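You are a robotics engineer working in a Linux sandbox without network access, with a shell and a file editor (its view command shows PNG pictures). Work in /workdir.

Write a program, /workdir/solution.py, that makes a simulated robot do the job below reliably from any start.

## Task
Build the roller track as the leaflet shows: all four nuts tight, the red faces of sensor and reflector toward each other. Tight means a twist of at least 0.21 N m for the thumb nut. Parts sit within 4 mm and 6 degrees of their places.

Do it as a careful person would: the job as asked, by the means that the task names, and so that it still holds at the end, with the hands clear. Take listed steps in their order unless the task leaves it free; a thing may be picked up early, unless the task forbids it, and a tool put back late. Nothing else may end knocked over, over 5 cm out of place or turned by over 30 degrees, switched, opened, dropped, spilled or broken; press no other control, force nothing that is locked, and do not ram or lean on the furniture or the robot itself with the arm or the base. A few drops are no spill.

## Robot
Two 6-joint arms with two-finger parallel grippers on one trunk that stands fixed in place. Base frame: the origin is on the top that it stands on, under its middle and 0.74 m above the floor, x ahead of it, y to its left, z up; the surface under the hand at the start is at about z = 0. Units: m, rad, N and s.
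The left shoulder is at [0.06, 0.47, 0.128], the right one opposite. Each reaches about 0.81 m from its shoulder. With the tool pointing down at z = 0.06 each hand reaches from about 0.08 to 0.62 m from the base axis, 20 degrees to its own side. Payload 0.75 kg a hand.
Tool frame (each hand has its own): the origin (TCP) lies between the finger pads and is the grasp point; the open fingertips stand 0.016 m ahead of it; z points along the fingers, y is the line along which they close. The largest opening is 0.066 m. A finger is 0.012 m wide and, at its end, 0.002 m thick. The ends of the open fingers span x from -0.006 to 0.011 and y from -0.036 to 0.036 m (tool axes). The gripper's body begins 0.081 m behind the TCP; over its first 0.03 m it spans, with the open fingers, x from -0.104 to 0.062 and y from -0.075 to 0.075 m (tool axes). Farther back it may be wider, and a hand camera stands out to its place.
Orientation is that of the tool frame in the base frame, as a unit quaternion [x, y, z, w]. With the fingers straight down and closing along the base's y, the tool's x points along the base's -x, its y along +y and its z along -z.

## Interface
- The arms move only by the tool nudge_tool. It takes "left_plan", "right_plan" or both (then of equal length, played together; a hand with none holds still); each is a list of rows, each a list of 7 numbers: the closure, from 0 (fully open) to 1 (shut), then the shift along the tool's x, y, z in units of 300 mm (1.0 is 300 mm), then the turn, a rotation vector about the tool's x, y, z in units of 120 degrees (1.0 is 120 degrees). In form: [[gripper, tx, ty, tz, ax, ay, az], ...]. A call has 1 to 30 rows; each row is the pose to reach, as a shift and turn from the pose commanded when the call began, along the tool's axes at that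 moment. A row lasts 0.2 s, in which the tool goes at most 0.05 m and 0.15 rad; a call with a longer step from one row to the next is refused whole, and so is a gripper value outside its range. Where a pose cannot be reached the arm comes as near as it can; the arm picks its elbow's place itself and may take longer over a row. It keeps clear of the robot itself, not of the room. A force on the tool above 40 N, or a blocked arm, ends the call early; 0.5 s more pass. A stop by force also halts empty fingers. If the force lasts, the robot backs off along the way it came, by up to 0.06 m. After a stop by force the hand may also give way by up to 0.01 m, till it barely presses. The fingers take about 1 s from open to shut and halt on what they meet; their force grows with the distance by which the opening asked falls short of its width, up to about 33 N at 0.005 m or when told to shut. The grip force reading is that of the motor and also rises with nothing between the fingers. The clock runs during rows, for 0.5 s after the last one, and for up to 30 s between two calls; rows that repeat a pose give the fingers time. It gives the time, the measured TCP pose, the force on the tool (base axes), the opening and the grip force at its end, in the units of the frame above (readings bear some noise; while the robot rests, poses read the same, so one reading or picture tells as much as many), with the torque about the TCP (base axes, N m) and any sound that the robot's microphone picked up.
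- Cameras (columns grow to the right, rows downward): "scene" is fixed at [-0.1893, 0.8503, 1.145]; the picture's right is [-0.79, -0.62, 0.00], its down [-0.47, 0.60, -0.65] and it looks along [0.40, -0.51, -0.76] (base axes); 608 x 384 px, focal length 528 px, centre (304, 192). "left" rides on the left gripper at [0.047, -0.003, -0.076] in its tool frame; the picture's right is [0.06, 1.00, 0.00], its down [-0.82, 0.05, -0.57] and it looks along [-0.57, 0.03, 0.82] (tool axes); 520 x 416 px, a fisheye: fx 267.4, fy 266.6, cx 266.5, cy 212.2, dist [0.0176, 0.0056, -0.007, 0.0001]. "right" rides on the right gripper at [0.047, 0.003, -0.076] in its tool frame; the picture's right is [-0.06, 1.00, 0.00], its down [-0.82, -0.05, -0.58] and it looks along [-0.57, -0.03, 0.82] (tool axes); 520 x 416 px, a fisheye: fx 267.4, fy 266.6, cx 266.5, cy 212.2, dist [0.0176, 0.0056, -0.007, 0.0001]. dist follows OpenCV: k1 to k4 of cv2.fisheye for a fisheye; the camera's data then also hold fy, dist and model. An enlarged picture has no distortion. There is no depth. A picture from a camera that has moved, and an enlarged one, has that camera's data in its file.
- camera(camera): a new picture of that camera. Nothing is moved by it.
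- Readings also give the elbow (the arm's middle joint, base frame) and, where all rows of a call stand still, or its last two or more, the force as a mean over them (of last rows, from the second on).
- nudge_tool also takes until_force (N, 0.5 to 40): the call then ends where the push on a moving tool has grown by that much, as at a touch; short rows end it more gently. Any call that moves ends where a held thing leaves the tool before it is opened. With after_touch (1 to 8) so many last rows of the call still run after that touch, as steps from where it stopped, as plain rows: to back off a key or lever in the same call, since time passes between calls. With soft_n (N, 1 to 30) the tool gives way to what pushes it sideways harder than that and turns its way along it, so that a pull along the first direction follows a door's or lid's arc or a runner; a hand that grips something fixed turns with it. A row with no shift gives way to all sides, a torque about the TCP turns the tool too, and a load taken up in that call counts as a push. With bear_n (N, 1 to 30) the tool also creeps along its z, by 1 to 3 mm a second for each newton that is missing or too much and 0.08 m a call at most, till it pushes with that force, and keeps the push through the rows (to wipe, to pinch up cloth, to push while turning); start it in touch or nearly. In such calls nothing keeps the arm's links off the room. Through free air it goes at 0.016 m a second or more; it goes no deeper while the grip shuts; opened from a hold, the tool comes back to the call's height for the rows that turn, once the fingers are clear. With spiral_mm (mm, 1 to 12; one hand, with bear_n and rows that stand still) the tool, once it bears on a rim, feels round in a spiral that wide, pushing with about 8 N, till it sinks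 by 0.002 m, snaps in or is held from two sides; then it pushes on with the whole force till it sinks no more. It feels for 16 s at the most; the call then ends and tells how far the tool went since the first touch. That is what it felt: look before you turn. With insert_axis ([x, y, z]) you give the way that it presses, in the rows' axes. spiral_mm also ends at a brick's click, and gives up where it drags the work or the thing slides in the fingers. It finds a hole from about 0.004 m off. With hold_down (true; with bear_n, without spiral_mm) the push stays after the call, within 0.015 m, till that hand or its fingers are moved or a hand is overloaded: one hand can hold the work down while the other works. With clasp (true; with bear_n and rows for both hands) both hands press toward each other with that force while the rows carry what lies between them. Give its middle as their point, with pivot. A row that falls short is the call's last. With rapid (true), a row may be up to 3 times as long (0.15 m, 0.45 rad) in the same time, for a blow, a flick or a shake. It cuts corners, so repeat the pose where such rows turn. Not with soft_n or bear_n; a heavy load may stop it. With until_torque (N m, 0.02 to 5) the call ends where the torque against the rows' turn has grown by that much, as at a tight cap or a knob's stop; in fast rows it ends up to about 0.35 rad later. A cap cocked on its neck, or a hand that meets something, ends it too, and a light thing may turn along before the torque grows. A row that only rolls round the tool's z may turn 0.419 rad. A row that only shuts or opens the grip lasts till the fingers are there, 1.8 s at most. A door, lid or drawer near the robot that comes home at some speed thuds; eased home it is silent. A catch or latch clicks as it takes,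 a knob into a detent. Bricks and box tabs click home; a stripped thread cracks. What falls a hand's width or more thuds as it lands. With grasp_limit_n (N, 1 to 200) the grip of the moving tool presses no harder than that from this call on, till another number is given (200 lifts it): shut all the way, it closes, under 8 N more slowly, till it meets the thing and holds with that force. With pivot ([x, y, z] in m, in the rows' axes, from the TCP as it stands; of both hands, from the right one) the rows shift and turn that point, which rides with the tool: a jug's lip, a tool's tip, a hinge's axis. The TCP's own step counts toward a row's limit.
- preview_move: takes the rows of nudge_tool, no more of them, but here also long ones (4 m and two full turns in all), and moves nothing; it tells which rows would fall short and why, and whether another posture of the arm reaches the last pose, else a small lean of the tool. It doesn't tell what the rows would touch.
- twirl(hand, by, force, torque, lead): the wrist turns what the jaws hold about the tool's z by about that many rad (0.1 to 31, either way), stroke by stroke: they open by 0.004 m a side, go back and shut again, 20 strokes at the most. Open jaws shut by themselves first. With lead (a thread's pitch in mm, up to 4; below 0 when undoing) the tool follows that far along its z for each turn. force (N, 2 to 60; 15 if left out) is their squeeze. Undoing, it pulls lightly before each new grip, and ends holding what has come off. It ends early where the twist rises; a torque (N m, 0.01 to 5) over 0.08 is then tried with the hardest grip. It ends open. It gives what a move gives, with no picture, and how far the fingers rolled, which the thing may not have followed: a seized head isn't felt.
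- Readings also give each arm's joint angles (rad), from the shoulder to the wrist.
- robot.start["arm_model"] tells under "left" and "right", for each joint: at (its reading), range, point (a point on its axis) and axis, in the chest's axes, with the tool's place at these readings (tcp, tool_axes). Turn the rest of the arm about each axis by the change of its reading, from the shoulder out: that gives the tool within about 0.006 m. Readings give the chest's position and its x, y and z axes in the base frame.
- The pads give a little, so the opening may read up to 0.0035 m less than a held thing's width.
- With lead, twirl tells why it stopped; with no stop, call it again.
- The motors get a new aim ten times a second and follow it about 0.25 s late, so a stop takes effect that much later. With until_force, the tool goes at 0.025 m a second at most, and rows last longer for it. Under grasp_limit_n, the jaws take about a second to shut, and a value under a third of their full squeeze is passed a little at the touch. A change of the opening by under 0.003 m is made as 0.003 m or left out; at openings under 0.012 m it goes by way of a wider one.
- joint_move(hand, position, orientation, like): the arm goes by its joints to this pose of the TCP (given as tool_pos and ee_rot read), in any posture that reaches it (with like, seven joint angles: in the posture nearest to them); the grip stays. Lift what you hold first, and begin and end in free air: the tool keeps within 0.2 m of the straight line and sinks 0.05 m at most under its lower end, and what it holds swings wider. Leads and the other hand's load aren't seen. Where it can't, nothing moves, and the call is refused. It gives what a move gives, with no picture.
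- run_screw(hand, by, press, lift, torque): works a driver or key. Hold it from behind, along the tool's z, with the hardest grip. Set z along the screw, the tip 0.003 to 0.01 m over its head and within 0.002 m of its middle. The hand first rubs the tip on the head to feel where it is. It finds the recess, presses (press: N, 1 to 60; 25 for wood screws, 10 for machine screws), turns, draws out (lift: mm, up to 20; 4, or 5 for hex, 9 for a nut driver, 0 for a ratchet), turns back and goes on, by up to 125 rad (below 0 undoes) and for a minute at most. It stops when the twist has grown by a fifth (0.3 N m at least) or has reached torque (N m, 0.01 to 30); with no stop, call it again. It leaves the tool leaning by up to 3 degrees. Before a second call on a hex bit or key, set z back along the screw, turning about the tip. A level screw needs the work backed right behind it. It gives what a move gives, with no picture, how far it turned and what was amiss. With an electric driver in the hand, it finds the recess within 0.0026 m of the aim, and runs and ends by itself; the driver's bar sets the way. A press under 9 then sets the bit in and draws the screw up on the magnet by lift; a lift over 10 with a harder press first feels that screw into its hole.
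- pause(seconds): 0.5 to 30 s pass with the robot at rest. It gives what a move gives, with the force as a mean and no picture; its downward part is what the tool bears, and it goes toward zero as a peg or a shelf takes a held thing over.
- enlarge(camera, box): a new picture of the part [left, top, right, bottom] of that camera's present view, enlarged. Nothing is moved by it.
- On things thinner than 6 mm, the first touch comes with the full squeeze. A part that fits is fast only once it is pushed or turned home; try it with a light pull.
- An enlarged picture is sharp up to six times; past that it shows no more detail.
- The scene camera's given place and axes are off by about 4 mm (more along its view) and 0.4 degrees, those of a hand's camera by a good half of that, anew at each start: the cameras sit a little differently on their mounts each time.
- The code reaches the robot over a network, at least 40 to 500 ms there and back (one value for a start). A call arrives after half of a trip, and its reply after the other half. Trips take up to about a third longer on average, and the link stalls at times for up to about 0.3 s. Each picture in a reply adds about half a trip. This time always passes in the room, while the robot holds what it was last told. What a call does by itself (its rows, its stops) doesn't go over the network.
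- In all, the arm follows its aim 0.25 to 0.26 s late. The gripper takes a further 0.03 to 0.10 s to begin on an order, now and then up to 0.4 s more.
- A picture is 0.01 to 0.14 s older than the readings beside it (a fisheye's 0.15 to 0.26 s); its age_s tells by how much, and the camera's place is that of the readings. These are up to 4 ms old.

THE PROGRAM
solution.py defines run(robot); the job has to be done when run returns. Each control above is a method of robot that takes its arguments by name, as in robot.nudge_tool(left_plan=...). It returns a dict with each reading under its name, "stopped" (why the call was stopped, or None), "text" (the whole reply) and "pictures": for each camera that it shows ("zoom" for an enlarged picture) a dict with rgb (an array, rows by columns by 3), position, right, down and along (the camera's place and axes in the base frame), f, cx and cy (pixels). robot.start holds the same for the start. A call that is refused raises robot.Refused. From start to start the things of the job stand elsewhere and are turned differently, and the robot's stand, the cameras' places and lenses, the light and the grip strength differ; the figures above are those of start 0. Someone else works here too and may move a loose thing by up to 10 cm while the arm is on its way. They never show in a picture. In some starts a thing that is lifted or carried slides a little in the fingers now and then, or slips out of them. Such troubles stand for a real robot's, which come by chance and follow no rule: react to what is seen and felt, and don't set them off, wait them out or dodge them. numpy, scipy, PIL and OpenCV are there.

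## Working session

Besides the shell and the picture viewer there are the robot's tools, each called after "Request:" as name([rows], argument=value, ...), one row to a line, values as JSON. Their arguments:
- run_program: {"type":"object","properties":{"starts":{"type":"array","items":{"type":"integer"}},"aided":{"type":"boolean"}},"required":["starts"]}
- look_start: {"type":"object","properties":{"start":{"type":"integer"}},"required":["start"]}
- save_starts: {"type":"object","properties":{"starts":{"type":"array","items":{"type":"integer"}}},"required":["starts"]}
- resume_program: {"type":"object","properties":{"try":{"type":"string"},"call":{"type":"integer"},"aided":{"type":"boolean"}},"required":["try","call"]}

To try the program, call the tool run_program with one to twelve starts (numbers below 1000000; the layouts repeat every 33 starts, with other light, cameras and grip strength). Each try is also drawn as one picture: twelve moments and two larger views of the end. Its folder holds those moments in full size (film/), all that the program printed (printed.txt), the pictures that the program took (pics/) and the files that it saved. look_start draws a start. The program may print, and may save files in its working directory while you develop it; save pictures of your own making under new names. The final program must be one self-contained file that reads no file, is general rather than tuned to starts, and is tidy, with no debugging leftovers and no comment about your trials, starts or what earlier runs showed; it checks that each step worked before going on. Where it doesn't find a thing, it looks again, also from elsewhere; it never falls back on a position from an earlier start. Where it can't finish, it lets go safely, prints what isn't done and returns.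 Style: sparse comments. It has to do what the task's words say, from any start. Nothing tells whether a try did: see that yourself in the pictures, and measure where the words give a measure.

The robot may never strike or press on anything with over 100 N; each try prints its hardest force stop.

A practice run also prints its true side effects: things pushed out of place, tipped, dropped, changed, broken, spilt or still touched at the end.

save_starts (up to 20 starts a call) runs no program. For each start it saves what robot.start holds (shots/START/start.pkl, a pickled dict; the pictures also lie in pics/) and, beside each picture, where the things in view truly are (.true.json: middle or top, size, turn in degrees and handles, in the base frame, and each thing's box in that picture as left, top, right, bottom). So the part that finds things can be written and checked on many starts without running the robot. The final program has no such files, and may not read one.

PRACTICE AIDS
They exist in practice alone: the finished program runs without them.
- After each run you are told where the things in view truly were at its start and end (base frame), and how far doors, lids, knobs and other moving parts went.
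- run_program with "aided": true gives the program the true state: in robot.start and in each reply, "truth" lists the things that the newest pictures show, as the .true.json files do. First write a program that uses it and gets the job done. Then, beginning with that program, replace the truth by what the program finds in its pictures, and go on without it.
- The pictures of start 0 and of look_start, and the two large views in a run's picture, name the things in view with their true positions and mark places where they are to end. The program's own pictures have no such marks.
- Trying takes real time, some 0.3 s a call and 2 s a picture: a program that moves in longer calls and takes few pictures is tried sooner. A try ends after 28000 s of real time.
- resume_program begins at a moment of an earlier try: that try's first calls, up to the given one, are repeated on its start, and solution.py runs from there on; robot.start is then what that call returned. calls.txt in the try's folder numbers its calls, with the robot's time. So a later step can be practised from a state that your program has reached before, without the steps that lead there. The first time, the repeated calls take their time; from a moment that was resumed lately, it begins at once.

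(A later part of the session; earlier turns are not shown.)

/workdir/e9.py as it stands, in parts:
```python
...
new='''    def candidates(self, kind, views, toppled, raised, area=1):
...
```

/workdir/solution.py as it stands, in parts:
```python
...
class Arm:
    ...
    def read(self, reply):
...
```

Request:
run_program(starts=[119,120,121,122,123,124,125,126,127,131,141,148])

```text
start 119: the program ran to its end; ended at 3033 s after 1224 calls; force stops 0; side effects: none; picture: runs/055_start119/film.png
truly, at the start (base frame, m): slotted rail middle [0.37, 0.231, 0.02], turned -11.0 degrees; guide strip middle [0.613, 0.456, 0.008], turned 101.0 degrees; slotted rail middle [0.276, 0.332, 0.02], turned -166.0 degrees; guide strip middle [0.38, 0.401, 0.008], turned 0.0 degrees; plain roller middle [0.306, -0.352, 0.024], turned -97.0 degrees; plain roller middle [0.38, -0.043, 0.026], turned -61.0 degrees; plain roller middle [0.324, -0.21, 0.024], turned -97.0 degrees; brake roller middle [0.257, -0.515, 0.014], turned 74.0 degrees; plain roller middle [0.312, -0.305, 0.024], turned -97.0 degrees; light sensor middle [0.517, 0.477, 0.038], turned -24.0 degrees; reflector middle [0.393, 0.504, 0.038], turned -148.0 degrees; end stop middle [0.29, 0.452, 0.031], turned -81.0 degrees; thumb nut middle [0.469, -0.219, 0.009], turned 107.0 degrees; thumb nut middle [0.498, -0.316, 0.009], turned -162.0 degrees; thumb nut middle [0.675, -0.322, 0.009], turned 106.0 degrees; thumb nut middle [0.567, -0.365, 0.009], turned -29.0 degrees
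truly, at the end (base frame, m): slotted rail middle [0.262, 0.047, 0.032], turned -90.0 degrees; guide strip middle [0.262, 0.047, 0.06], turned 90.0 degrees; slotted rail middle [0.438, 0.047, 0.032], turned -90.0 degrees; guide strip middle [0.438, 0.047, 0.06], turned 90.0 degrees; plain roller middle [0.35, 0.048, 0.042], turned -90.0 degrees; plain roller middle [0.35, 0.144, 0.042], turned -90.0 degrees; plain roller middle [0.351, 0.095, 0.042], turned 90.0 degrees; brake roller middle [0.351, -0.001, 0.042], turned 90.0 degrees; plain roller middle [0.349, -0.048, 0.042], turned 90.0 degrees; light sensor middle [0.438, -0.13, 0.05], turned -90.0 degrees; reflector middle [0.262, -0.131, 0.05], turned -89.0 degrees; end stop middle [0.35, -0.159, 0.043], turned -90.0 degrees; thumb nut middle [0.438, 0.173, 0.077], turned 44.0 degrees; thumb nut middle [0.438, -0.077, 0.077], turned -105.0 degrees; thumb nut middle [0.262, -0.077, 0.077], turned 134.0 degrees; thumb nut middle [0.262, 0.173, 0.077], turned -88.0 degrees
The roller track is built.

start 120: the program ran to its end; ended at 2517 s after 1110 calls; force stops 0; side effects: none; picture: runs/055_start120/film.png
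truly, at the start (base frame, m): slotted rail middle [0.594, 0.26, 0.02], turned 65.0 degrees; guide strip middle [0.24, 0.186, 0.008], turned 173.0 degrees; slotted rail middle [0.284, 0.046, 0.02], turned 29.0 degrees; guide strip middle [0.342, 0.311, 0.008], turned -178.0 degrees; plain roller middle [0.304, -0.289, 0.026], turned -149.0 degrees; plain roller middle [0.183, -0.659, 0.018], turned -88.0 degrees; plain roller middle [0.32, -0.465, 0.024], turned -114.0 degrees; brake roller middle [0.406, -0.167, 0.026], turned 4.0 degrees; plain roller middle [0.281, -0.553, 0.024], turned -114.0 degrees; light sensor middle [0.498, 0.096, 0.038], turned 4.0 degrees; reflector middle [0.457, 0.205, 0.038], turned 145.0 degrees; end stop middle [0.238, 0.25, 0.031], turned -77.0 degrees; thumb nut middle [0.466, -0.485, 0.009], turned 25.0 degrees; thumb nut middle [0.622, -0.515, 0.009], turned -52.0 degrees; thumb nut middle [0.558, -0.534, 0.009], turned -152.0 degrees; thumb nut middle [0.531, -0.649, 0.009], turned 158.0 degrees
truly, at the end (base frame, m): slotted rail middle [0.262, -0.152, 0.032], turned -90.0 degrees; guide strip middle [0.438, -0.153, 0.06], turned 90.0 degrees; slotted rail middle [0.439, -0.152, 0.032], turned 90.0 degrees; guide strip middle [0.262, -0.153, 0.06], turned 90.0 degrees; plain roller middle [0.35, -0.248, 0.042], turned 90.0 degrees; plain roller middle [0.351, -0.152, 0.042], turned -90.0 degrees; plain roller middle [0.348, -0.056, 0.042], turned -90.0 degrees; brake roller middle [0.35, -0.2, 0.042], turned -90.0 degrees; plain roller middle [0.35, -0.104, 0.042], turned 90.0 degrees; light sensor middle [0.438, -0.331, 0.05], turned -90.0 degrees; reflector middle [0.262, -0.33, 0.05], turned -90.0 degrees; end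 stop middle [0.351, -0.36, 0.043], turned -90.0 degrees; thumb nut middle [0.438, -0.027, 0.077], turned 67.0 degrees; thumb nut middle [0.262, -0.277, 0.077], turned -44.0 degrees; thumb nut middle [0.438, -0.277, 0.077], turned 130.0 degrees; thumb nut middle [0.262, -0.027, 0.077], turned 137.0 degrees
The roller track is built.

start 121: the program ran to its end; ended at 2712 s after 606 calls; force stops 0; side effects: none; picture: runs/055_start121/film.png
truly, at the start (base frame, m): slotted rail middle [0.372, 0.287, 0.02], turned 171.0 degrees; guide strip middle [0.381, 0.413, 0.008], turned -179.0 degrees; slotted rail middle [0.383, 0.358, 0.02], turned -4.0 degrees; guide strip middle [0.423, 0.462, 0.008], turned -4.0 degrees; plain roller middle [0.381, -0.246, 0.02], turned -5.0 degrees; plain roller middle [0.333, -0.374, 0.024], turned -90.0 degrees; plain roller middle [0.482, -0.093, 0.014], turned -3.0 degrees; brake roller middle [0.368, -0.462, 0.014], turned -73.0 degrees; plain roller middle [0.345, 0.037, 0.026], turned 108.0 degrees; light sensor middle [0.479, 0.211, 0.038], turned 129.0 degrees; reflector middle [0.168, 0.562, 0.038], turned -92.0 degrees; end stop middle [0.647, 0.52, 0.031], turned -59.0 degrees; thumb nut middle [0.562, -0.392, 0.009], turned -96.0 degrees; thumb nut middle [0.528, -0.327, 0.009], turned 53.0 degrees; thumb nut middle [0.197, -0.104, 0.009], turned 171.0 degrees; thumb nut middle [0.482, -0.235, 0.009], turned -21.0 degrees
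truly, at the end (base frame, m): slotted rail middle [0.438, 0.097, 0.032], turned -90.0 degrees; guide strip middle [0.381, 0.425, 0.008], turned 179.0 degrees; slotted rail middle [0.383, 0.387, 0.009], turned 0.0 degrees; guide strip middle [0.423, 0.462, 0.008], turned -4.0 degrees; plain roller middle [0.381, -0.246, 0.02], turned -5.0 degrees; plain roller middle [0.333, -0.374, 0.024], turned -90.0 degrees; plain roller middle [0.482, -0.093, 0.014], turned -3.0 degrees; brake roller middle [0.368, -0.462, 0.014], turned -73.0 degrees; plain roller middle [0.164, 0.25, 0.014], turned 180.0 degrees; light sensor middle [0.479, 0.211, 0.038], turned 129.0 degrees; reflector middle [0.168, 0.562, 0.038], turned -92.0 degrees; end stop middle [0.647, 0.52, 0.031], turned -59.0 degrees; thumb nut middle [0.562, -0.392, 0.009], turned -96.0 degrees; thumb nut middle [0.528, -0.327, 0.009], turned 53.0 degrees; thumb nut middle [0.197, -0.104, 0.009], turned 171.0 degrees; thumb nut middle [0.482, -0.235, 0.009], turned -21.0 degrees
Stopping: a rail was not in sight
Not done: near rail, roller 1, roller 2, roller 3, roller 4, roller 5, far strip, near strip, nut 1, nut 2, nut 3, nut 4, end stop, sensor, reflector

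start 122: the program ran to its end; ended at 2494 s after 1262 calls; force stops 0; side effects: none; picture: runs/055_start122/film.png
truly, at the start (base frame, m): slotted rail middle [0.387, 0.16, 0.02], turned -1.0 degrees; guide strip middle [0.163, 0.254, 0.008], turned -161.0 degrees; slotted rail middle [0.455, 0.209, 0.02], turned 5.0 degrees; guide strip middle [0.524, 0.45, 0.008], turned 98.0 degrees; plain roller middle [0.333, -0.536, 0.02], turned 52.0 degrees; plain roller middle [0.557, -0.528, 0.014], turned -71.0 degrees; plain roller middle [0.318, -0.291, 0.024], turned -117.0 degrees; brake roller middle [0.345, -0.085, 0.026], turned 115.0 degrees; plain roller middle [0.333, -0.428, 0.024], turned -90.0 degrees; light sensor middle [0.446, 0.295, 0.038], turned -73.0 degrees; reflector middle [0.459, 0.357, 0.038], turned -85.0 degrees; end stop middle [0.337, 0.378, 0.031], turned 112.0 degrees; thumb nut middle [0.491, -0.431, 0.009], turned -37.0 degrees; thumb nut middle [0.482, -0.074, 0.009], turned 32.0 degrees; thumb nut middle [0.495, -0.265, 0.009], turned 99.0 degrees; thumb nut middle [0.555, -0.411, 0.009], turned 121.0 degrees
truly, at the end (base frame, m): slotted rail middle [0.438, -0.052, 0.032], turned -90.0 degrees; guide strip middle [0.262, -0.053, 0.06], turned -90.0 degrees; slotted rail middle [0.262, -0.053, 0.032], turned -90.0 degrees; guide strip middle [0.438, -0.052, 0.06], turned -90.0 degrees; plain roller middle [0.35, -0.148, 0.042], turned -90.0 degrees; plain roller middle [0.348, -0.052, 0.042], turned -90.0 degrees; plain roller middle [0.35, 0.043, 0.042], turned -90.0 degrees; brake roller middle [0.349, -0.1, 0.042], turned 90.0 degrees; plain roller middle [0.348, -0.004, 0.042], turned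 -90.0 degrees; light sensor middle [0.438, -0.231, 0.05], turned -90.0 degrees; reflector middle [0.262, -0.23, 0.05], turned -90.0 degrees; end stop middle [0.35, -0.259, 0.043], turned 90.0 degrees; thumb nut middle [0.438, -0.177, 0.077], turned -45.0 degrees; thumb nut middle [0.438, 0.073, 0.077], turned 41.0 degrees; thumb nut middle [0.262, -0.177, 0.077], turned 13.0 degrees; thumb nut middle [0.262, 0.073, 0.077], turned 132.0 degrees
The roller track is built.

start 123: the program ran to its end; ended at 3011 s after 1265 calls; force stops 0; side effects: none; picture: runs/055_start123/film.png
truly, at the start (base frame, m): slotted rail middle [0.258, 0.214, 0.02], turned 20.0 degrees; guide strip middle [0.38, 0.349, 0.008], turned 0.0 degrees; slotted rail middle [0.341, 0.309, 0.02], turned 2.0 degrees; guide strip middle [0.341, 0.422, 0.008], turned 1.0 degrees; plain roller middle [0.134, -0.132, 0.014], turned -160.0 degrees; plain roller middle [0.291, -0.493, 0.018], turned -145.0 degrees; plain roller middle [0.309, -0.249, 0.024], turned -89.0 degrees; brake roller middle [0.31, -0.297, 0.024], turned -89.0 degrees; plain roller middle [0.346, -0.07, 0.026], turned -9.0 degrees; light sensor middle [0.58, 0.417, 0.038], turned -17.0 degrees; reflector middle [0.515, 0.571, 0.038], turned 168.0 degrees; end stop middle [0.35, 0.489, 0.031], turned -80.0 degrees; thumb nut middle [0.482, -0.039, 0.009], turned 147.0 degrees; thumb nut middle [0.495, -0.309, 0.009], turned -180.0 degrees; thumb nut middle [0.68, -0.266, 0.009], turned 129.0 degrees; thumb nut middle [0.659, -0.391, 0.009], turned -115.0 degrees
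truly, at the end (base frame, m): slotted rail middle [0.262, 0.047, 0.032], turned -90.0 degrees; guide strip middle [0.438, 0.047, 0.06], turned 90.0 degrees; slotted rail middle [0.438, 0.047, 0.032], turned 90.0 degrees; guide strip middle [0.261, 0.047, 0.06], turned -90.0 degrees; plain roller middle [0.35, 0.096, 0.042], turned -90.0 degrees; plain roller middle [0.349, -0.049, 0.042], turned 90.0 degrees; plain roller middle [0.35, 0.048, 0.042], turned -90.0 degrees; brake roller middle [0.35, -0.001, 0.042], turned -90.0 degrees; plain roller middle [0.35, 0.144, 0.042], turned -90.0 degrees; light sensor middle [0.438, -0.13, 0.05], turned -90.0 degrees; reflector middle [0.262, -0.131, 0.05], turned -90.0 degrees; end stop middle [0.35, -0.159, 0.043], turned -90.0 degrees; thumb nut middle [0.438, 0.173, 0.077], turned -164.0 degrees; thumb nut middle [0.438, -0.077, 0.077], turned -106.0 degrees; thumb nut middle [0.262, -0.077, 0.077], turned 73.0 degrees; thumb nut middle [0.262, 0.173, 0.077], turned 163.0 degrees
The roller track is built.

start 124: the program ran to its end; ended at 2722 s after 1167 calls; force stops 0; side effects: none; picture: runs/055_start124/film.png
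truly, at the start (base frame, m): slotted rail middle [0.386, 0.154, 0.02], turned -2.0 degrees; guide strip middle [0.38, 0.249, 0.008], turned 0.0 degrees; slotted rail middle [0.373, 0.2, 0.02], turned 2.0 degrees; guide strip middle [0.624, 0.282, 0.008], turned -74.0 degrees; plain roller middle [0.185, -0.245, 0.014], turned 46.0 degrees; plain roller middle [0.333, -0.524, 0.024], turned -90.0 degrees; plain roller middle [0.392, -0.061, 0.026], turned -161.0 degrees; brake roller middle [0.333, -0.38, 0.024], turned -90.0 degrees; plain roller middle [0.333, -0.428, 0.024], turned -90.0 degrees; light sensor middle [0.399, 0.303, 0.038], turned 175.0 degrees; reflector middle [0.541, 0.349, 0.038], turned -122.0 degrees; end stop middle [0.172, 0.283, 0.031], turned 140.0 degrees; thumb nut middle [0.582, -0.577, 0.009], turned -143.0 degrees; thumb nut middle [0.545, -0.43, 0.009], turned -96.0 degrees; thumb nut middle [0.484, -0.491, 0.009], turned -108.0 degrees; thumb nut middle [0.35, -0.598, 0.009], turned -178.0 degrees
truly, at the end (base frame, m): slotted rail middle [0.438, -0.052, 0.032], turned -90.0 degrees; guide strip middle [0.438, -0.053, 0.06], turned 90.0 degrees; slotted rail middle [0.262, -0.053, 0.032], turned 90.0 degrees; guide strip middle [0.262, -0.053, 0.06], turned -90.0 degrees; plain roller middle [0.349, -0.148, 0.042], turned -90.0 degrees; plain roller middle [0.349, -0.004, 0.042], turned -90.0 degrees; plain roller middle [0.351, 0.043, 0.042], turned -90.0 degrees; brake roller middle [0.348, -0.1, 0.042], turned -90.0 degrees; plain roller middle [0.351, -0.053, 0.042], turned -90.0 degrees; light sensor middle [0.438, -0.23, 0.05], turned -90.0 degrees; reflector middle [0.262, -0.23, 0.05], turned -90.0 degrees; end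 stop middle [0.35, -0.259, 0.043], turned 90.0 degrees; thumb nut middle [0.262, -0.177, 0.077], turned -107.0 degrees; thumb nut middle [0.438, -0.177, 0.077], turned 39.0 degrees; thumb nut middle [0.438, 0.073, 0.077], turned -19.0 degrees; thumb nut middle [0.262, 0.073, 0.077], turned -105.0 degrees
The roller track is built.

start 125: the program ran to its end; ended at 2531 s after 1125 calls; force stops 0; side effects: none; picture: runs/055_start125/film.png
truly, at the start (base frame, m): slotted rail middle [0.301, 0.172, 0.02], turned -5.0 degrees; guide strip middle [0.33, 0.299, 0.008], turned 0.0 degrees; slotted rail middle [0.295, 0.254, 0.02], turned 3.0 degrees; guide strip middle [0.32, 0.339, 0.008], turned 2.0 degrees; plain roller middle [0.264, -0.412, 0.024], turned -84.0 degrees; plain roller middle [0.213, -0.57, 0.014], turned -89.0 degrees; plain roller middle [0.158, -0.241, 0.015], turned -90.0 degrees; brake roller middle [0.502, -0.52, 0.014], turned -109.0 degrees; plain roller middle [0.292, -0.065, 0.026], turned -159.0 degrees; light sensor middle [0.496, 0.499, 0.038], turned -145.0 degrees; reflector middle [0.574, 0.268, 0.038], turned 114.0 degrees; end stop middle [0.337, 0.413, 0.031], turned -87.0 degrees; thumb nut middle [0.424, -0.108, 0.009], turned -92.0 degrees; thumb nut middle [0.424, -0.194, 0.009], turned -103.0 degrees; thumb nut middle [0.552, -0.355, 0.009], turned -108.0 degrees; thumb nut middle [0.438, -0.301, 0.009], turned 90.0 degrees
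truly, at the end (base frame, m): slotted rail middle [0.388, -0.003, 0.032], turned -90.0 degrees; guide strip middle [0.212, -0.002, 0.06], turned -90.0 degrees; slotted rail middle [0.212, -0.003, 0.032], turned -90.0 degrees; guide strip middle [0.388, -0.003, 0.06], turned 90.0 degrees; plain roller middle [0.3, 0.046, 0.042], turned -90.0 degrees; plain roller middle [0.3, -0.099, 0.042], turned -90.0 degrees; plain roller middle [0.301, -0.003, 0.042], turned -90.0 degrees; brake roller middle [0.299, -0.051, 0.042], turned -90.0 degrees; plain roller middle [0.301, 0.093, 0.042], turned 90.0 degrees; light sensor middle [0.388, -0.18, 0.05], turned -90.0 degrees; reflector middle [0.212, -0.181, 0.05], turned -90.0 degrees; end stop middle [0.3, -0.209, 0.043], turned -90.0 degrees; thumb nut middle [0.388, 0.123, 0.077], turned -135.0 degrees; thumb nut middle [0.212, -0.127, 0.077], turned 134.0 degrees; thumb nut middle [0.212, 0.123, 0.077], turned 149.0 degrees; thumb nut middle [0.388, -0.127, 0.077], turned 12.0 degrees
The roller track is built.

start 126: the program ran to its end; ended at 2449 s after 1221 calls; force stops 0; side effects: none; picture: runs/055_start126/film.png
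truly, at the start (base frame, m): slotted rail middle [0.38, 0.195, 0.02], turned 0.0 degrees; guide strip middle [0.398, 0.306, 0.008], turned -1.0 degrees; slotted rail middle [0.329, 0.258, 0.02], turned 178.0 degrees; guide strip middle [0.383, 0.358, 0.008], turned -4.0 degrees; plain roller middle [0.292, -0.403, 0.024], turned -91.0 degrees; plain roller middle [0.279, -0.561, 0.014], turned 65.0 degrees; plain roller middle [0.249, 0.036, 0.026], turned -33.0 degrees; brake roller middle [0.362, -0.04, 0.026], turned -11.0 degrees; plain roller middle [0.293, -0.355, 0.024], turned -91.0 degrees; light sensor middle [0.117, 0.047, 0.038], turned 135.0 degrees; reflector middle [0.543, 0.43, 0.038], turned 7.0 degrees; end stop middle [0.269, 0.451, 0.031], turned -76.0 degrees; thumb nut middle [0.426, -0.248, 0.009], turned 0.0 degrees; thumb nut middle [0.572, -0.519, 0.009], turned 133.0 degrees; thumb nut middle [0.511, -0.523, 0.009], turned 34.0 degrees; thumb nut middle [0.417, -0.508, 0.009], turned 81.0 degrees
truly, at the end (base frame, m): slotted rail middle [0.262, -0.003, 0.032], turned -90.0 degrees; guide strip middle [0.262, -0.002, 0.06], turned -90.0 degrees; slotted rail middle [0.438, -0.003, 0.032], turned 90.0 degrees; guide strip middle [0.438, -0.003, 0.06], turned 90.0 degrees; plain roller middle [0.348, 0.046, 0.042], turned -90.0 degrees; plain roller middle [0.349, -0.099, 0.042], turned -90.0 degrees; plain roller middle [0.349, 0.093, 0.042], turned 90.0 degrees; brake roller middle [0.349, -0.051, 0.042], turned -90.0 degrees; plain roller middle [0.349, -0.002, 0.042], turned -90.0 degrees; light sensor middle [0.438, -0.18, 0.05], turned -90.0 degrees; reflector middle [0.262, -0.181, 0.05], turned -89.0 degrees; end stop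 middle [0.35, -0.209, 0.043], turned -90.0 degrees; thumb nut middle [0.262, -0.127, 0.077], turned -106.0 degrees; thumb nut middle [0.262, 0.123, 0.077], turned 2.0 degrees; thumb nut middle [0.438, 0.123, 0.077], turned -43.0 degrees; thumb nut middle [0.438, -0.127, 0.077], turned 73.0 degrees
The roller track is built.

start 127: the program ran to its end; ended at 2635 s after 1305 calls; force stops 0; side effects: none; picture: runs/055_start127/film.png
truly, at the start (base frame, m): slotted rail middle [0.511, 0.307, 0.02], turned 179.0 degrees; guide strip middle [0.478, 0.401, 0.008], turned -1.0 degrees; slotted rail middle [0.173, -0.004, 0.02], turned -66.0 degrees; guide strip middle [0.368, 0.467, 0.008], turned -9.0 degrees; plain roller middle [0.319, -0.319, 0.024], turned -91.0 degrees; plain roller middle [0.278, -0.459, 0.014], turned 64.0 degrees; plain roller middle [0.322, -0.175, 0.024], turned -91.0 degrees; brake roller middle [0.415, 0.006, 0.026], turned -39.0 degrees; plain roller middle [0.32, -0.271, 0.024], turned -91.0 degrees; light sensor middle [0.46, 0.535, 0.038], turned 70.0 degrees; reflector middle [0.539, 0.546, 0.038], turned -105.0 degrees; end stop middle [0.2, 0.294, 0.031], turned 83.0 degrees; thumb nut middle [0.535, -0.187, 0.009], turned 42.0 degrees; thumb nut middle [0.567, -0.337, 0.009], turned -47.0 degrees; thumb nut middle [0.603, -0.232, 0.009], turned 63.0 degrees; thumb nut middle [0.461, -0.332, 0.009], turned 54.0 degrees
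truly, at the end (base frame, m): slotted rail middle [0.262, 0.098, 0.032], turned 90.0 degrees; guide strip middle [0.262, 0.098, 0.06], turned -90.0 degrees; slotted rail middle [0.438, 0.097, 0.032], turned -90.0 degrees; guide strip middle [0.438, 0.097, 0.06], turned 90.0 degrees; plain roller middle [0.349, 0.194, 0.042], turned 90.0 degrees; plain roller middle [0.351, 0.145, 0.042], turned -90.0 degrees; plain roller middle [0.349, 0.002, 0.042], turned 90.0 degrees; brake roller middle [0.349, 0.05, 0.042], turned 90.0 degrees; plain roller middle [0.35, 0.098, 0.042], turned -90.0 degrees; light sensor middle [0.438, -0.081, 0.05], turned -90.0 degrees; reflector middle [0.262, -0.081, 0.05], turned -92.0 degrees; end stop middle [0.35, -0.109, 0.043], turned -90.0 degrees; thumb nut middle [0.262, 0.223, 0.077], turned -16.0 degrees; thumb nut middle [0.438, -0.027, 0.077], turned 68.0 degrees; thumb nut middle [0.262, -0.027, 0.077], turned 11.0 degrees; thumb nut middle [0.438, 0.223, 0.077], turned -16.0 degrees
The roller track is built.

start 131: the program ran to its end; ended at 2978 s after 1218 calls; force stops 0; side effects: none; picture: runs/055_start131/film.png
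truly, at the start (base frame, m): slotted rail middle [0.218, 0.266, 0.02], turned 2.0 degrees; guide strip middle [0.31, 0.394, 0.008], turned 9.0 degrees; slotted rail middle [0.372, 0.321, 0.02], turned -5.0 degrees; guide strip middle [0.306, 0.484, 0.008], turned -3.0 degrees; plain roller middle [0.165, -0.136, 0.022], turned 118.0 degrees; plain roller middle [0.301, -0.389, 0.024], turned -93.0 degrees; plain roller middle [0.327, 0.081, 0.026], turned -177.0 degrees; brake roller middle [0.198, 0.1, 0.026], turned 118.0 degrees; plain roller middle [0.307, -0.293, 0.024], turned -93.0 degrees; light sensor middle [0.595, 0.435, 0.038], turned -119.0 degrees; reflector middle [0.556, 0.344, 0.038], turned -58.0 degrees; end stop middle [0.414, 0.542, 0.031], turned 75.0 degrees; thumb nut middle [0.594, -0.286, 0.009], turned -109.0 degrees; thumb nut middle [0.453, -0.229, 0.009], turned -105.0 degrees; thumb nut middle [0.423, -0.483, 0.009], turned -6.0 degrees; thumb nut middle [0.269, -0.457, 0.009], turned 11.0 degrees
truly, at the end (base frame, m): slotted rail middle [0.212, 0.097, 0.032], turned -90.0 degrees; guide strip middle [0.212, 0.098, 0.06], turned -90.0 degrees; slotted rail middle [0.388, 0.097, 0.032], turned 90.0 degrees; guide strip middle [0.388, 0.097, 0.06], turned -90.0 degrees; plain roller middle [0.301, 0.145, 0.042], turned 90.0 degrees; plain roller middle [0.3, 0.002, 0.042], turned -90.0 degrees; plain roller middle [0.302, 0.193, 0.042], turned 90.0 degrees; brake roller middle [0.299, 0.05, 0.042], turned -90.0 degrees; plain roller middle [0.299, 0.098, 0.042], turned -90.0 degrees; light sensor middle [0.388, -0.081, 0.05], turned -90.0 degrees; reflector middle [0.212, -0.08, 0.05], turned -90.0 degrees; end stop middle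 [0.3, -0.109, 0.043], turned -90.0 degrees; thumb nut middle [0.212, -0.027, 0.077], turned -76.0 degrees; thumb nut middle [0.212, 0.223, 0.077], turned 162.0 degrees; thumb nut middle [0.388, -0.027, 0.077], turned 129.0 degrees; thumb nut middle [0.388, 0.223, 0.077], turned -77.0 degrees
The roller track is built.

start 141: the program ran to its end; ended at 2477 s after 1281 calls; force stops 0; side effects: none; picture: runs/055_start141/film.png
truly, at the start (base frame, m): slotted rail middle [0.124, -0.219, 0.02], turned 52.0 degrees; guide strip middle [0.326, 0.045, 0.008], turned 3.0 degrees; slotted rail middle [0.412, -0.005, 0.02], turned -2.0 degrees; guide strip middle [0.382, 0.096, 0.008], turned 0.0 degrees; plain roller middle [0.333, -0.676, 0.024], turned -90.0 degrees; plain roller middle [0.333, -0.724, 0.024], turned -90.0 degrees; plain roller middle [0.333, -0.532, 0.024], turned -90.0 degrees; brake roller middle [0.333, -0.58, 0.024], turned -90.0 degrees; plain roller middle [0.373, -0.418, 0.026], turned 146.0 degrees; light sensor middle [0.379, 0.152, 0.038], turned 14.0 degrees; reflector middle [0.698, 0.056, 0.038], turned 49.0 degrees; end stop middle [0.128, 0.159, 0.031], turned -122.0 degrees; thumb nut middle [0.206, -0.398, 0.009], turned -106.0 degrees; thumb nut middle [0.417, -0.809, 0.009], turned 62.0 degrees; thumb nut middle [0.556, -0.705, 0.009], turned -124.0 degrees; craft glue bottle middle [0.35, 0.448, 0.052], turned -99.0 degrees
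truly, at the end (base frame, m): slotted rail middle [0.438, -0.252, 0.032], turned -90.0 degrees; guide strip middle [0.438, -0.253, 0.06], turned -90.0 degrees; slotted rail middle [0.262, -0.252, 0.032], turned 90.0 degrees; guide strip middle [0.262, -0.252, 0.06], turned -90.0 degrees; plain roller middle [0.35, -0.204, 0.042], turned -90.0 degrees; plain roller middle [0.349, -0.349, 0.042], turned -90.0 degrees; plain roller middle [0.349, -0.253, 0.042], turned -90.0 degrees; brake roller middle [0.348, -0.301, 0.042], turned -90.0 degrees; plain roller middle [0.35, -0.156, 0.042], turned 90.0 degrees; light sensor middle [0.438, -0.43, 0.05], turned -90.0 degrees; reflector middle [0.262, -0.431, 0.05], turned -90.0 degrees; end stop middle [0.35, -0.46, 0.043], turned -90.0 degrees; thumb nut middle [0.262, -0.378, 0.077], turned -138.0 degrees; thumb nut middle [0.438, -0.377, 0.077], turned 164.0 degrees; thumb nut middle [0.438, -0.127, 0.077], turned -78.0 degrees; thumb nut middle [0.262, -0.128, 0.077], turned 121.0 degrees
The roller track is built.

start 148: the program ran to its end; ended at 2256 s after 1111 calls; force stops 18, the hardest at 40 N; side effects: none; picture: runs/055_start148/film.png
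truly, at the start (base frame, m): slotted rail middle [0.307, 0.13, 0.02], turned -10.0 degrees; guide strip middle [0.322, 0.247, 0.008], turned 5.0 degrees; slotted rail middle [0.33, 0.197, 0.02], turned 0.0 degrees; guide strip middle [0.286, 0.303, 0.008], turned -3.0 degrees; plain roller middle [0.279, -0.461, 0.024], turned -78.0 degrees; plain roller middle [0.289, -0.508, 0.024], turned -78.0 degrees; plain roller middle [0.274, -0.186, 0.026], turned -43.0 degrees; brake roller middle [0.389, -0.621, 0.014], turned 68.0 degrees; plain roller middle [0.269, -0.414, 0.024], turned -78.0 degrees; light sensor middle [0.517, 0.193, 0.038], turned -180.0 degrees; reflector middle [0.462, 0.353, 0.038], turned -104.0 degrees; end stop middle [0.275, 0.373, 0.031], turned -69.0 degrees; thumb nut middle [0.423, -0.165, 0.009], turned -173.0 degrees; thumb nut middle [0.47, -0.359, 0.009], turned -175.0 degrees; thumb nut middle [0.469, -0.453, 0.009], turned -72.0 degrees; thumb nut middle [0.234, -0.599, 0.009], turned -103.0 degrees
truly, at the end (base frame, m): slotted rail middle [0.388, -0.053, 0.032], turned 90.0 degrees; guide strip middle [0.212, -0.053, 0.06], turned -90.0 degrees; slotted rail middle [0.212, -0.053, 0.032], turned -90.0 degrees; guide strip middle [0.388, -0.052, 0.06], turned 90.0 degrees; plain roller middle [0.299, -0.053, 0.042], turned -90.0 degrees; plain roller middle [0.298, 0.043, 0.042], turned -90.0 degrees; plain roller middle [0.299, -0.005, 0.042], turned -90.0 degrees; brake roller middle [0.301, -0.101, 0.042], turned -90.0 degrees; plain roller middle [0.299, -0.149, 0.042], turned -90.0 degrees; light sensor middle [0.388, -0.23, 0.05], turned -90.0 degrees; reflector middle [0.212, -0.231, 0.05], turned -90.0 degrees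; end stop middle [0.3, -0.259, 0.043], turned -90.0 degrees; thumb nut middle [0.388, 0.072, 0.077], turned -105.0 degrees; thumb nut middle [0.388, -0.178, 0.077], turned -167.0 degrees; thumb nut middle [0.212, -0.177, 0.077], turned -16.0 degrees; thumb nut middle [0.212, 0.073, 0.077], turned -18.0 degrees
The roller track is built.
```

```bash
cd /workdir && cmp solution.py sol_055.py && echo same && ls runs/055_start121 runs/055_start148 && cat runs/055_start121/printed.txt | tail -30 && echo ---- && cat runs/055_start148/printed.txt | tail -30
```

```text
same
runs/055_start121:
calls.txt
film
film.png
pics
printed.txt
solution.py

runs/055_start148:
calls.txt
film
film.png
pics
printed.txt
solution.py
Stopping: a rail was not in sight
Not done: near rail, roller 1, roller 2, roller 3, roller 4, roller 5, far strip, near strip, nut 1, nut 2, nut 3, nut 4, end stop, sensor, reflector
----
The roller track is built.
```

View /workdir/runs/055_start121/film.png

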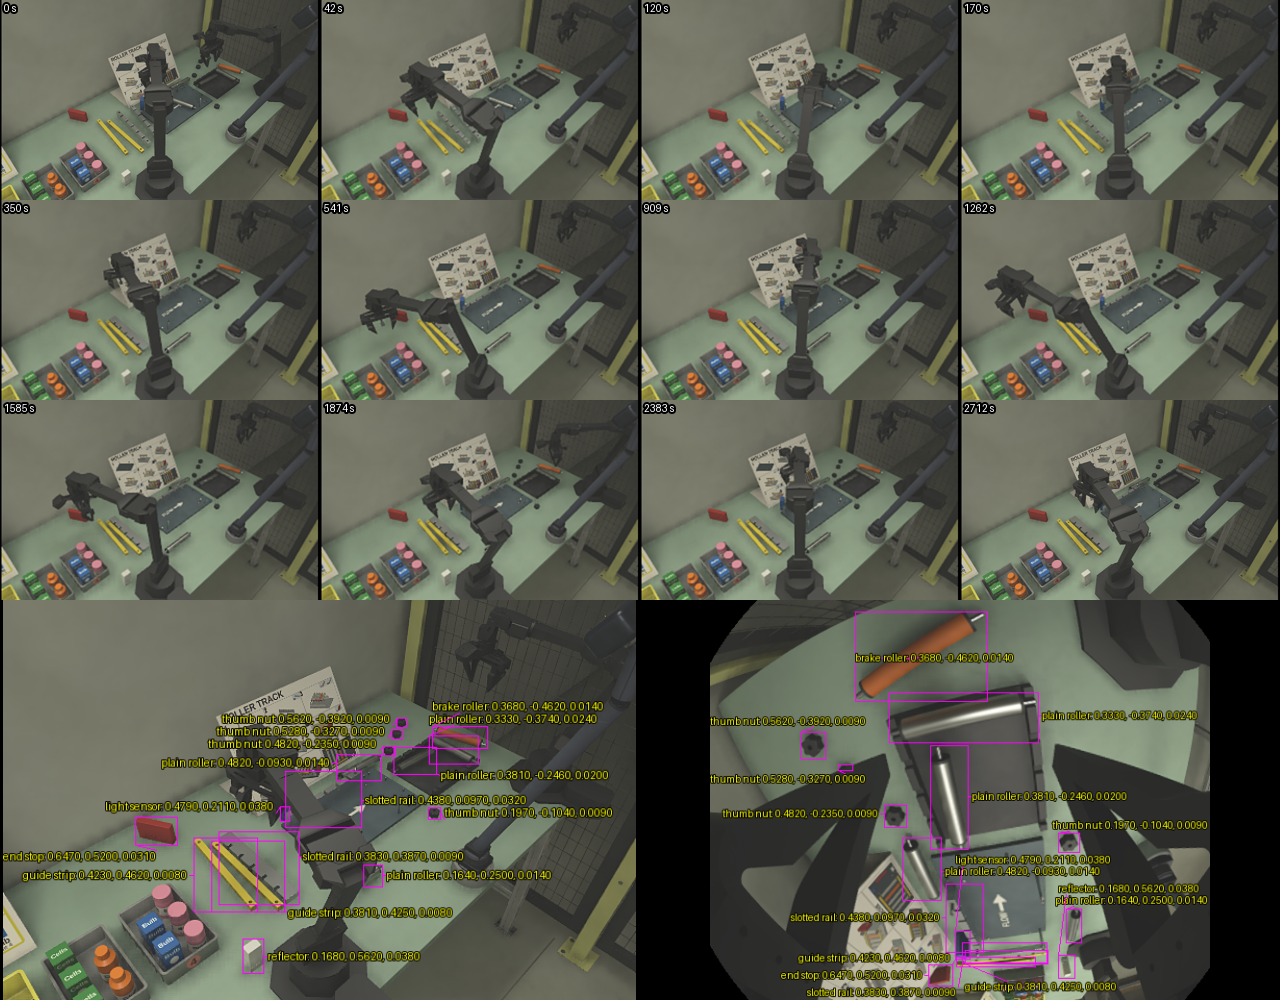

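View /workdir/runs/055_start148/film.png

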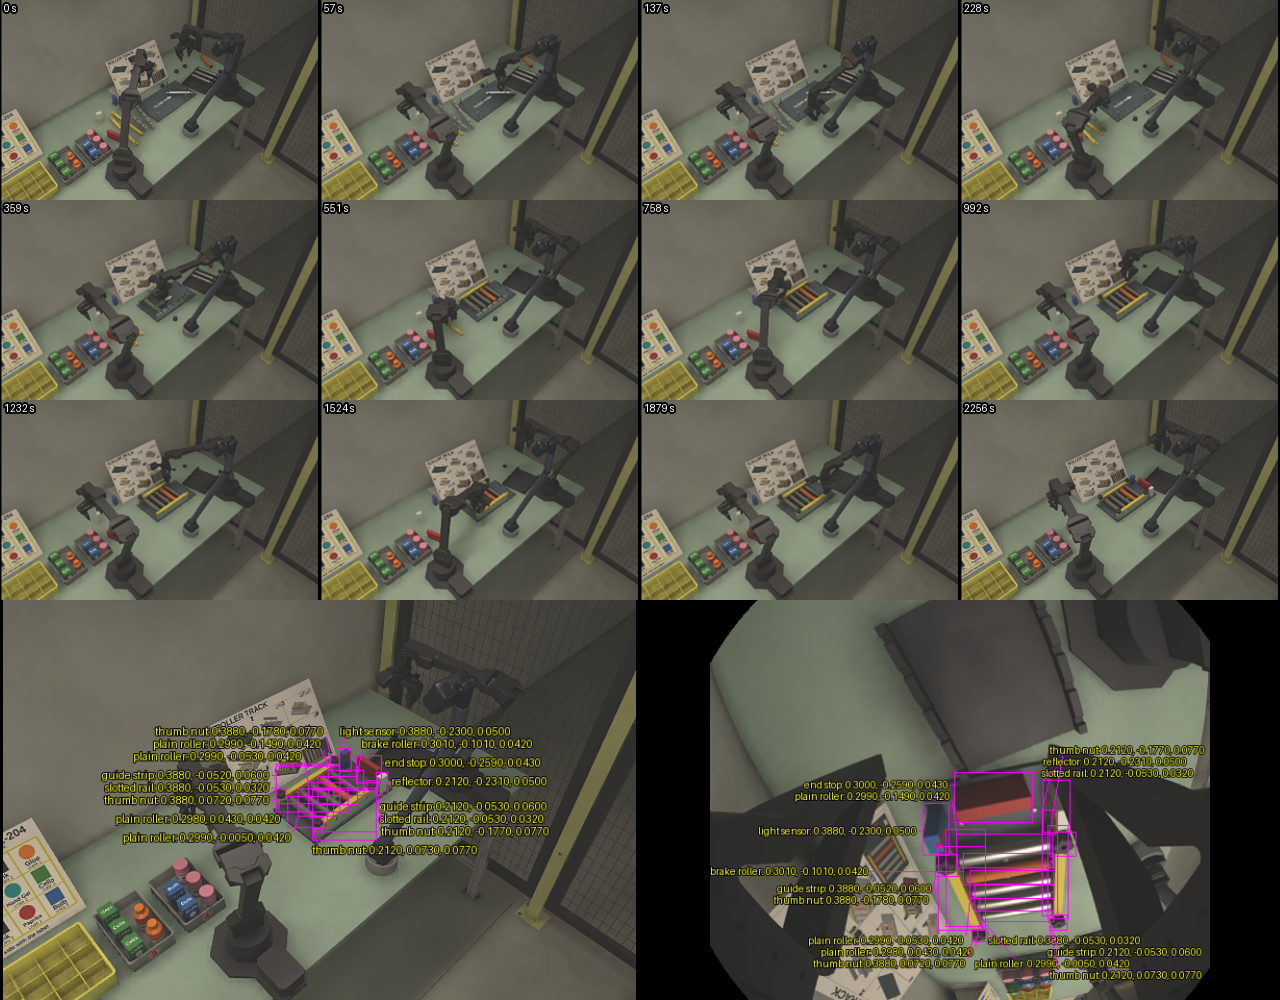

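```bash
cd /workdir && head -5 runs/055_start121/calls.txt | cut -c1-250; wc -l runs/055_start121/calls.txt runs/055_start148/calls.txt; ls runs/055_start121/pics | wc -l; ls runs/055_start121/pics | head -12; sed -n 60,190p runs/055_start121/calls.txt | cut -c1-170
```

```text
1 1.8 s nudge_tool
2 1.9 s camera
3 3.6 s nudge_tool
4 3.8 s camera
5 8.3 s nudge_tool
  606 runs/055_start121/calls.txt
 1111 runs/055_start148/calls.txt
 1717 total
518
000_left.json
000_left.png
000_right.json
000_right.png
000_scene.json
000_scene.png
002_left.json
002_left.png
004_right.json
004_right.png
008_left.json
008_left.png
60 118.0 s nudge_tool
61 118.1 s camera
62 119.8 s nudge_tool
63 121.4 s nudge_tool
64 122.8 s nudge_tool
65 124.2 s nudge_tool
66 126.1 s nudge_tool
67 126.2 s camera
68 130.1 s nudge_tool
69 130.2 s camera
70 132.6 s nudge_tool
71 132.7 s camera
72 135.6 s nudge_tool
73 138.4 s nudge_tool
74 139.7 s nudge_tool
75 141.1 s nudge_tool
76 142.9 s nudge_tool
77 147.7 s nudge_tool
78 147.8 s camera
79 150.4 s nudge_tool
80 152.2 s nudge_tool
81 152.3 s camera
82 154.6 s nudge_tool
83 156.4 s nudge_tool
84 157.8 s nudge_tool
85 159.3 s nudge_tool
86 161.1 s nudge_tool
87 161.2 s camera
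88 166.2 s nudge_tool
89 167.5 s nudge_tool
90 167.6 s camera
91 169.8 s nudge_tool
92 171.2 s nudge_tool
93 172.7 s nudge_tool
94 174.1 s nudge_tool
95 175.7 s nudge_tool
96 175.8 s camera
97 178.2 s nudge_tool
98 178.3 s camera
99 180.9 s nudge_tool
100 181.0 s camera
101 184.0 s nudge_tool
102 184.1 s camera
103 185.7 s nudge_tool
104 187.5 s nudge_tool
105 188.8 s nudge_tool
106 188.9 s camera
107 193.8 s nudge_tool
108 193.9 s camera
109 196.3 s nudge_tool
110 197.9 s nudge_tool
111 198.0 s camera
112 200.2 s nudge_tool
113 202.0 s nudge_tool
114 203.2 s nudge_tool
115 204.7 s nudge_tool
116 206.6 s nudge_tool
117 208.0 s nudge_tool
118 211.1 s nudge_tool
119 211.2 s camera
120 216.9 s nudge_tool
121 217.0 s camera
122 237.3 s nudge_tool
123 242.3 s nudge_tool
124 242.5 s camera
125 248.0 s nudge_tool
126 248.2 s camera
127 273.0 s nudge_tool
128 277.0 s nudge_tool
129 277.2 s camera
130 279.4 s nudge_tool
131 279.5 s camera
132 309.6 s nudge_tool
133 309.8 s camera
134 315.8 s nudge_tool
135 315.9 s camera
136 350.4 s nudge_tool
137 350.5 s camera
138 354.4 s nudge_tool
139 354.6 s camera
140 368.7 s nudge_tool
141 368.9 s camera
142 370.4 s nudge_tool
143 370.5 s camera
144 373.0 s nudge_tool
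145 373.2 s camera
146 406.1 s nudge_tool
147 406.2 s camera
148 408.7 s nudge_tool
149 408.8 s camera
150 440.8 s nudge_tool
151 440.9 s camera
152 442.6 s nudge_tool
153 442.8 s camera
154 467.7 s nudge_tool
155 470.0 s nudge_tool
156 470.1 s camera
157 474.6 s nudge_tool
158 474.7 s camera
159 480.5 s nudge_tool
160 480.6 s camera
161 484.8 s nudge_tool
162 484.9 s camera
163 488.4 s nudge_tool
164 491.9 s nudge_tool
165 492.0 s camera
166 497.2 s nudge_tool
167 497.3 s camera
168 503.7 s nudge_tool
169 503.8 s camera
170 540.5 s nudge_tool
171 542.5 s nudge_tool
172 542.6 s camera
173 545.0 s nudge_tool
174 545.1 s camera
175 566.7 s nudge_tool
176 568.3 s nudge_tool
177 568.4 s camera
178 570.6 s nudge_tool
179 570.7 s camera
180 583.2 s nudge_tool
181 584.2 s nudge_tool
182 584.3 s camera
183 588.3 s nudge_tool
184 588.4 s camera
185 595.5 s nudge_tool
186 597.4 s nudge_tool
187 597.5 s camera
188 603.2 s nudge_tool
189 607.1 s nudge_tool
190 607.2 s camera
```

```bash
cd /workdir && grep -n -i -E "stop|force" runs/055_start148/calls.txt | cut -c1-220 | head -60; ls runs/055_start148/pics | wc -l
```

```text
410
```

```bash
cd /workdir && timeout 60 python - <<'E'
from PIL import Image, ImageDraw
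import glob,os
fs=[f for f in sorted(glob.glob('runs/055_start121/pics/*.png')) if 96<=int(os.path.basename(f).split('_')[0])<=131]
print([os.path.basename(f) for f in fs])
W,H=400,320
n=len(fs); c=4; r=(n+c-1)//c
M=Image.new('RGB',(c*W,r*H))
for i,f in enumerate(fs):
    im=Image.open(f).convert('RGB').resize((W,H)); ImageDraw.Draw(im).text((4,4),os.path.basename(f),fill=(255,255,0)); M.paste(im,((i%c)*W,(i//c)*H))
M.save('/tmp/m121.png')
E
```

```text
['099_left.png', '106_left.png', '109_left.png', '116_left.png', '118_left.png', '121_left.png', '123_left.png', '127_left.png', '130_left.png']
```

View /tmp/m121.png

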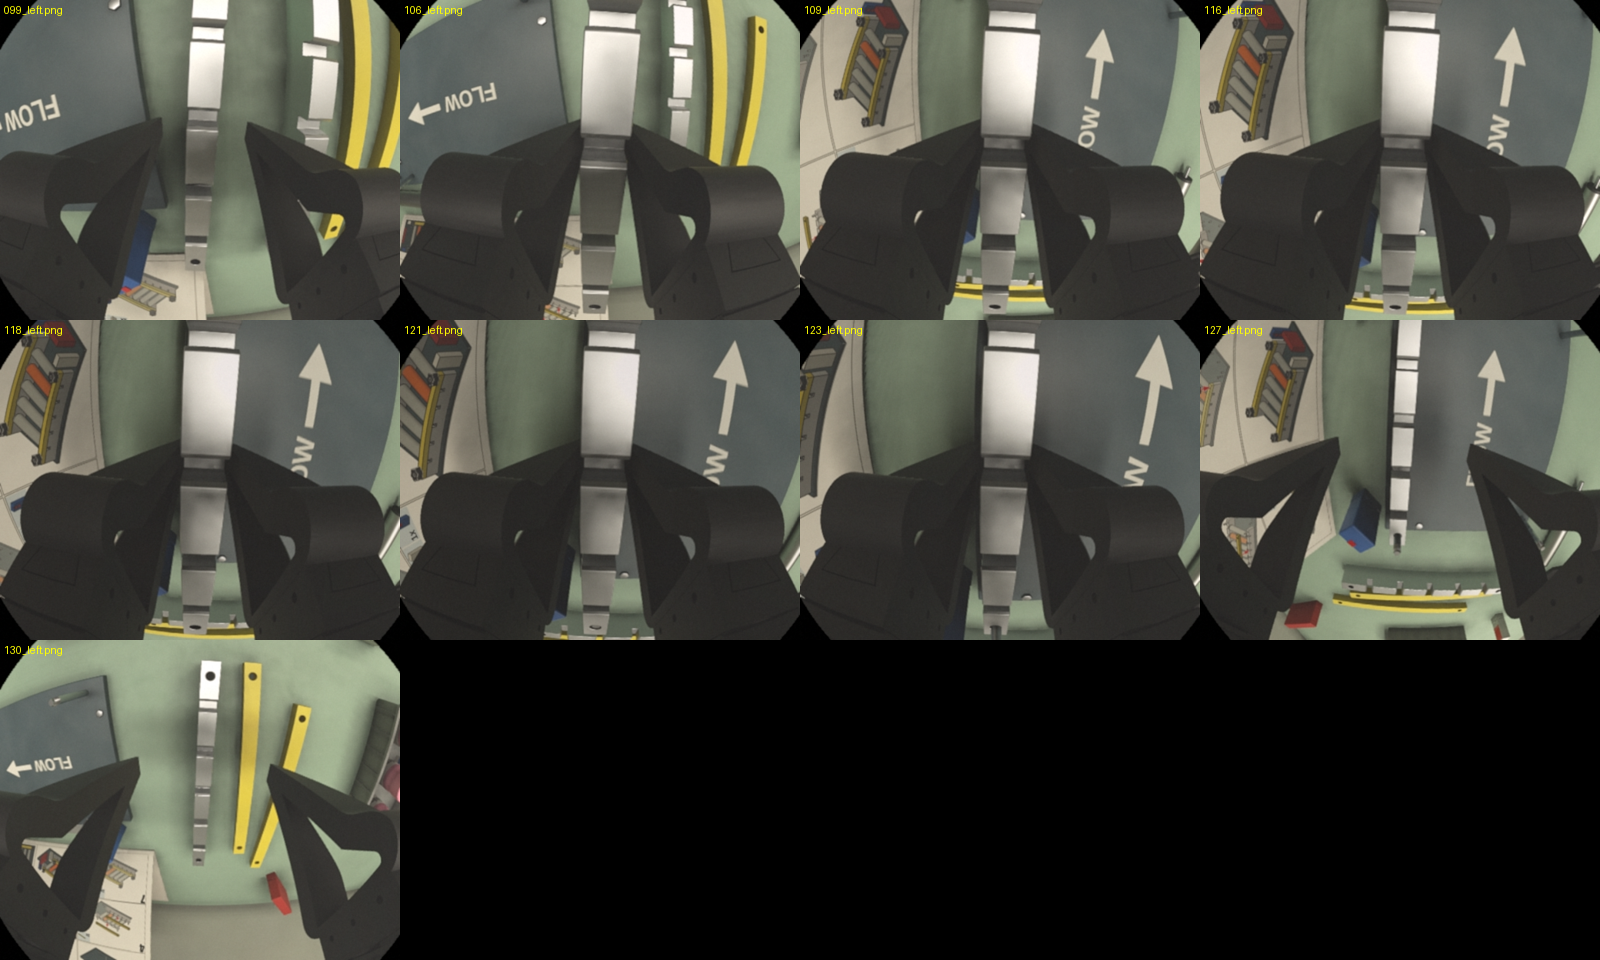

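```bash
cd /workdir && timeout 60 python - <<'E'
from PIL import Image, ImageDraw
import glob,os
fs=[f for f in sorted(glob.glob('runs/055_start121/pics/*.png')) if 130<=int(os.path.basename(f).split('_')[0])][:12]
print([os.path.basename(f) for f in fs])
W,H=400,320
n=len(fs); c=4; r=(n+c-1)//c
M=Image.new('RGB',(c*W,r*H))
for i,f in enumerate(fs):
    im=Image.open(f).convert('RGB').resize((W,H)); ImageDraw.Draw(im).text((4,4),os.path.basename(f),fill=(255,255,0)); M.paste(im,((i%c)*W,(i//c)*H))
M.save('/tmp/m121b.png')
E
timeout 20 python -c "import ast;ast.parse(open('/workdir/solution.py').read());print('parses')"; grep -n -E "open\(|truth|pickle|imwrite|\.save\(" solution.py | head
```

```text
['130_left.png', '133_left.png', '142_left.png', '145_left.png', '149_right.png', '151_right.png', '155_left.png', '157_left.png', '160_left.png', '162_left.png', '165_left.png', '167_left.png']
parses
```

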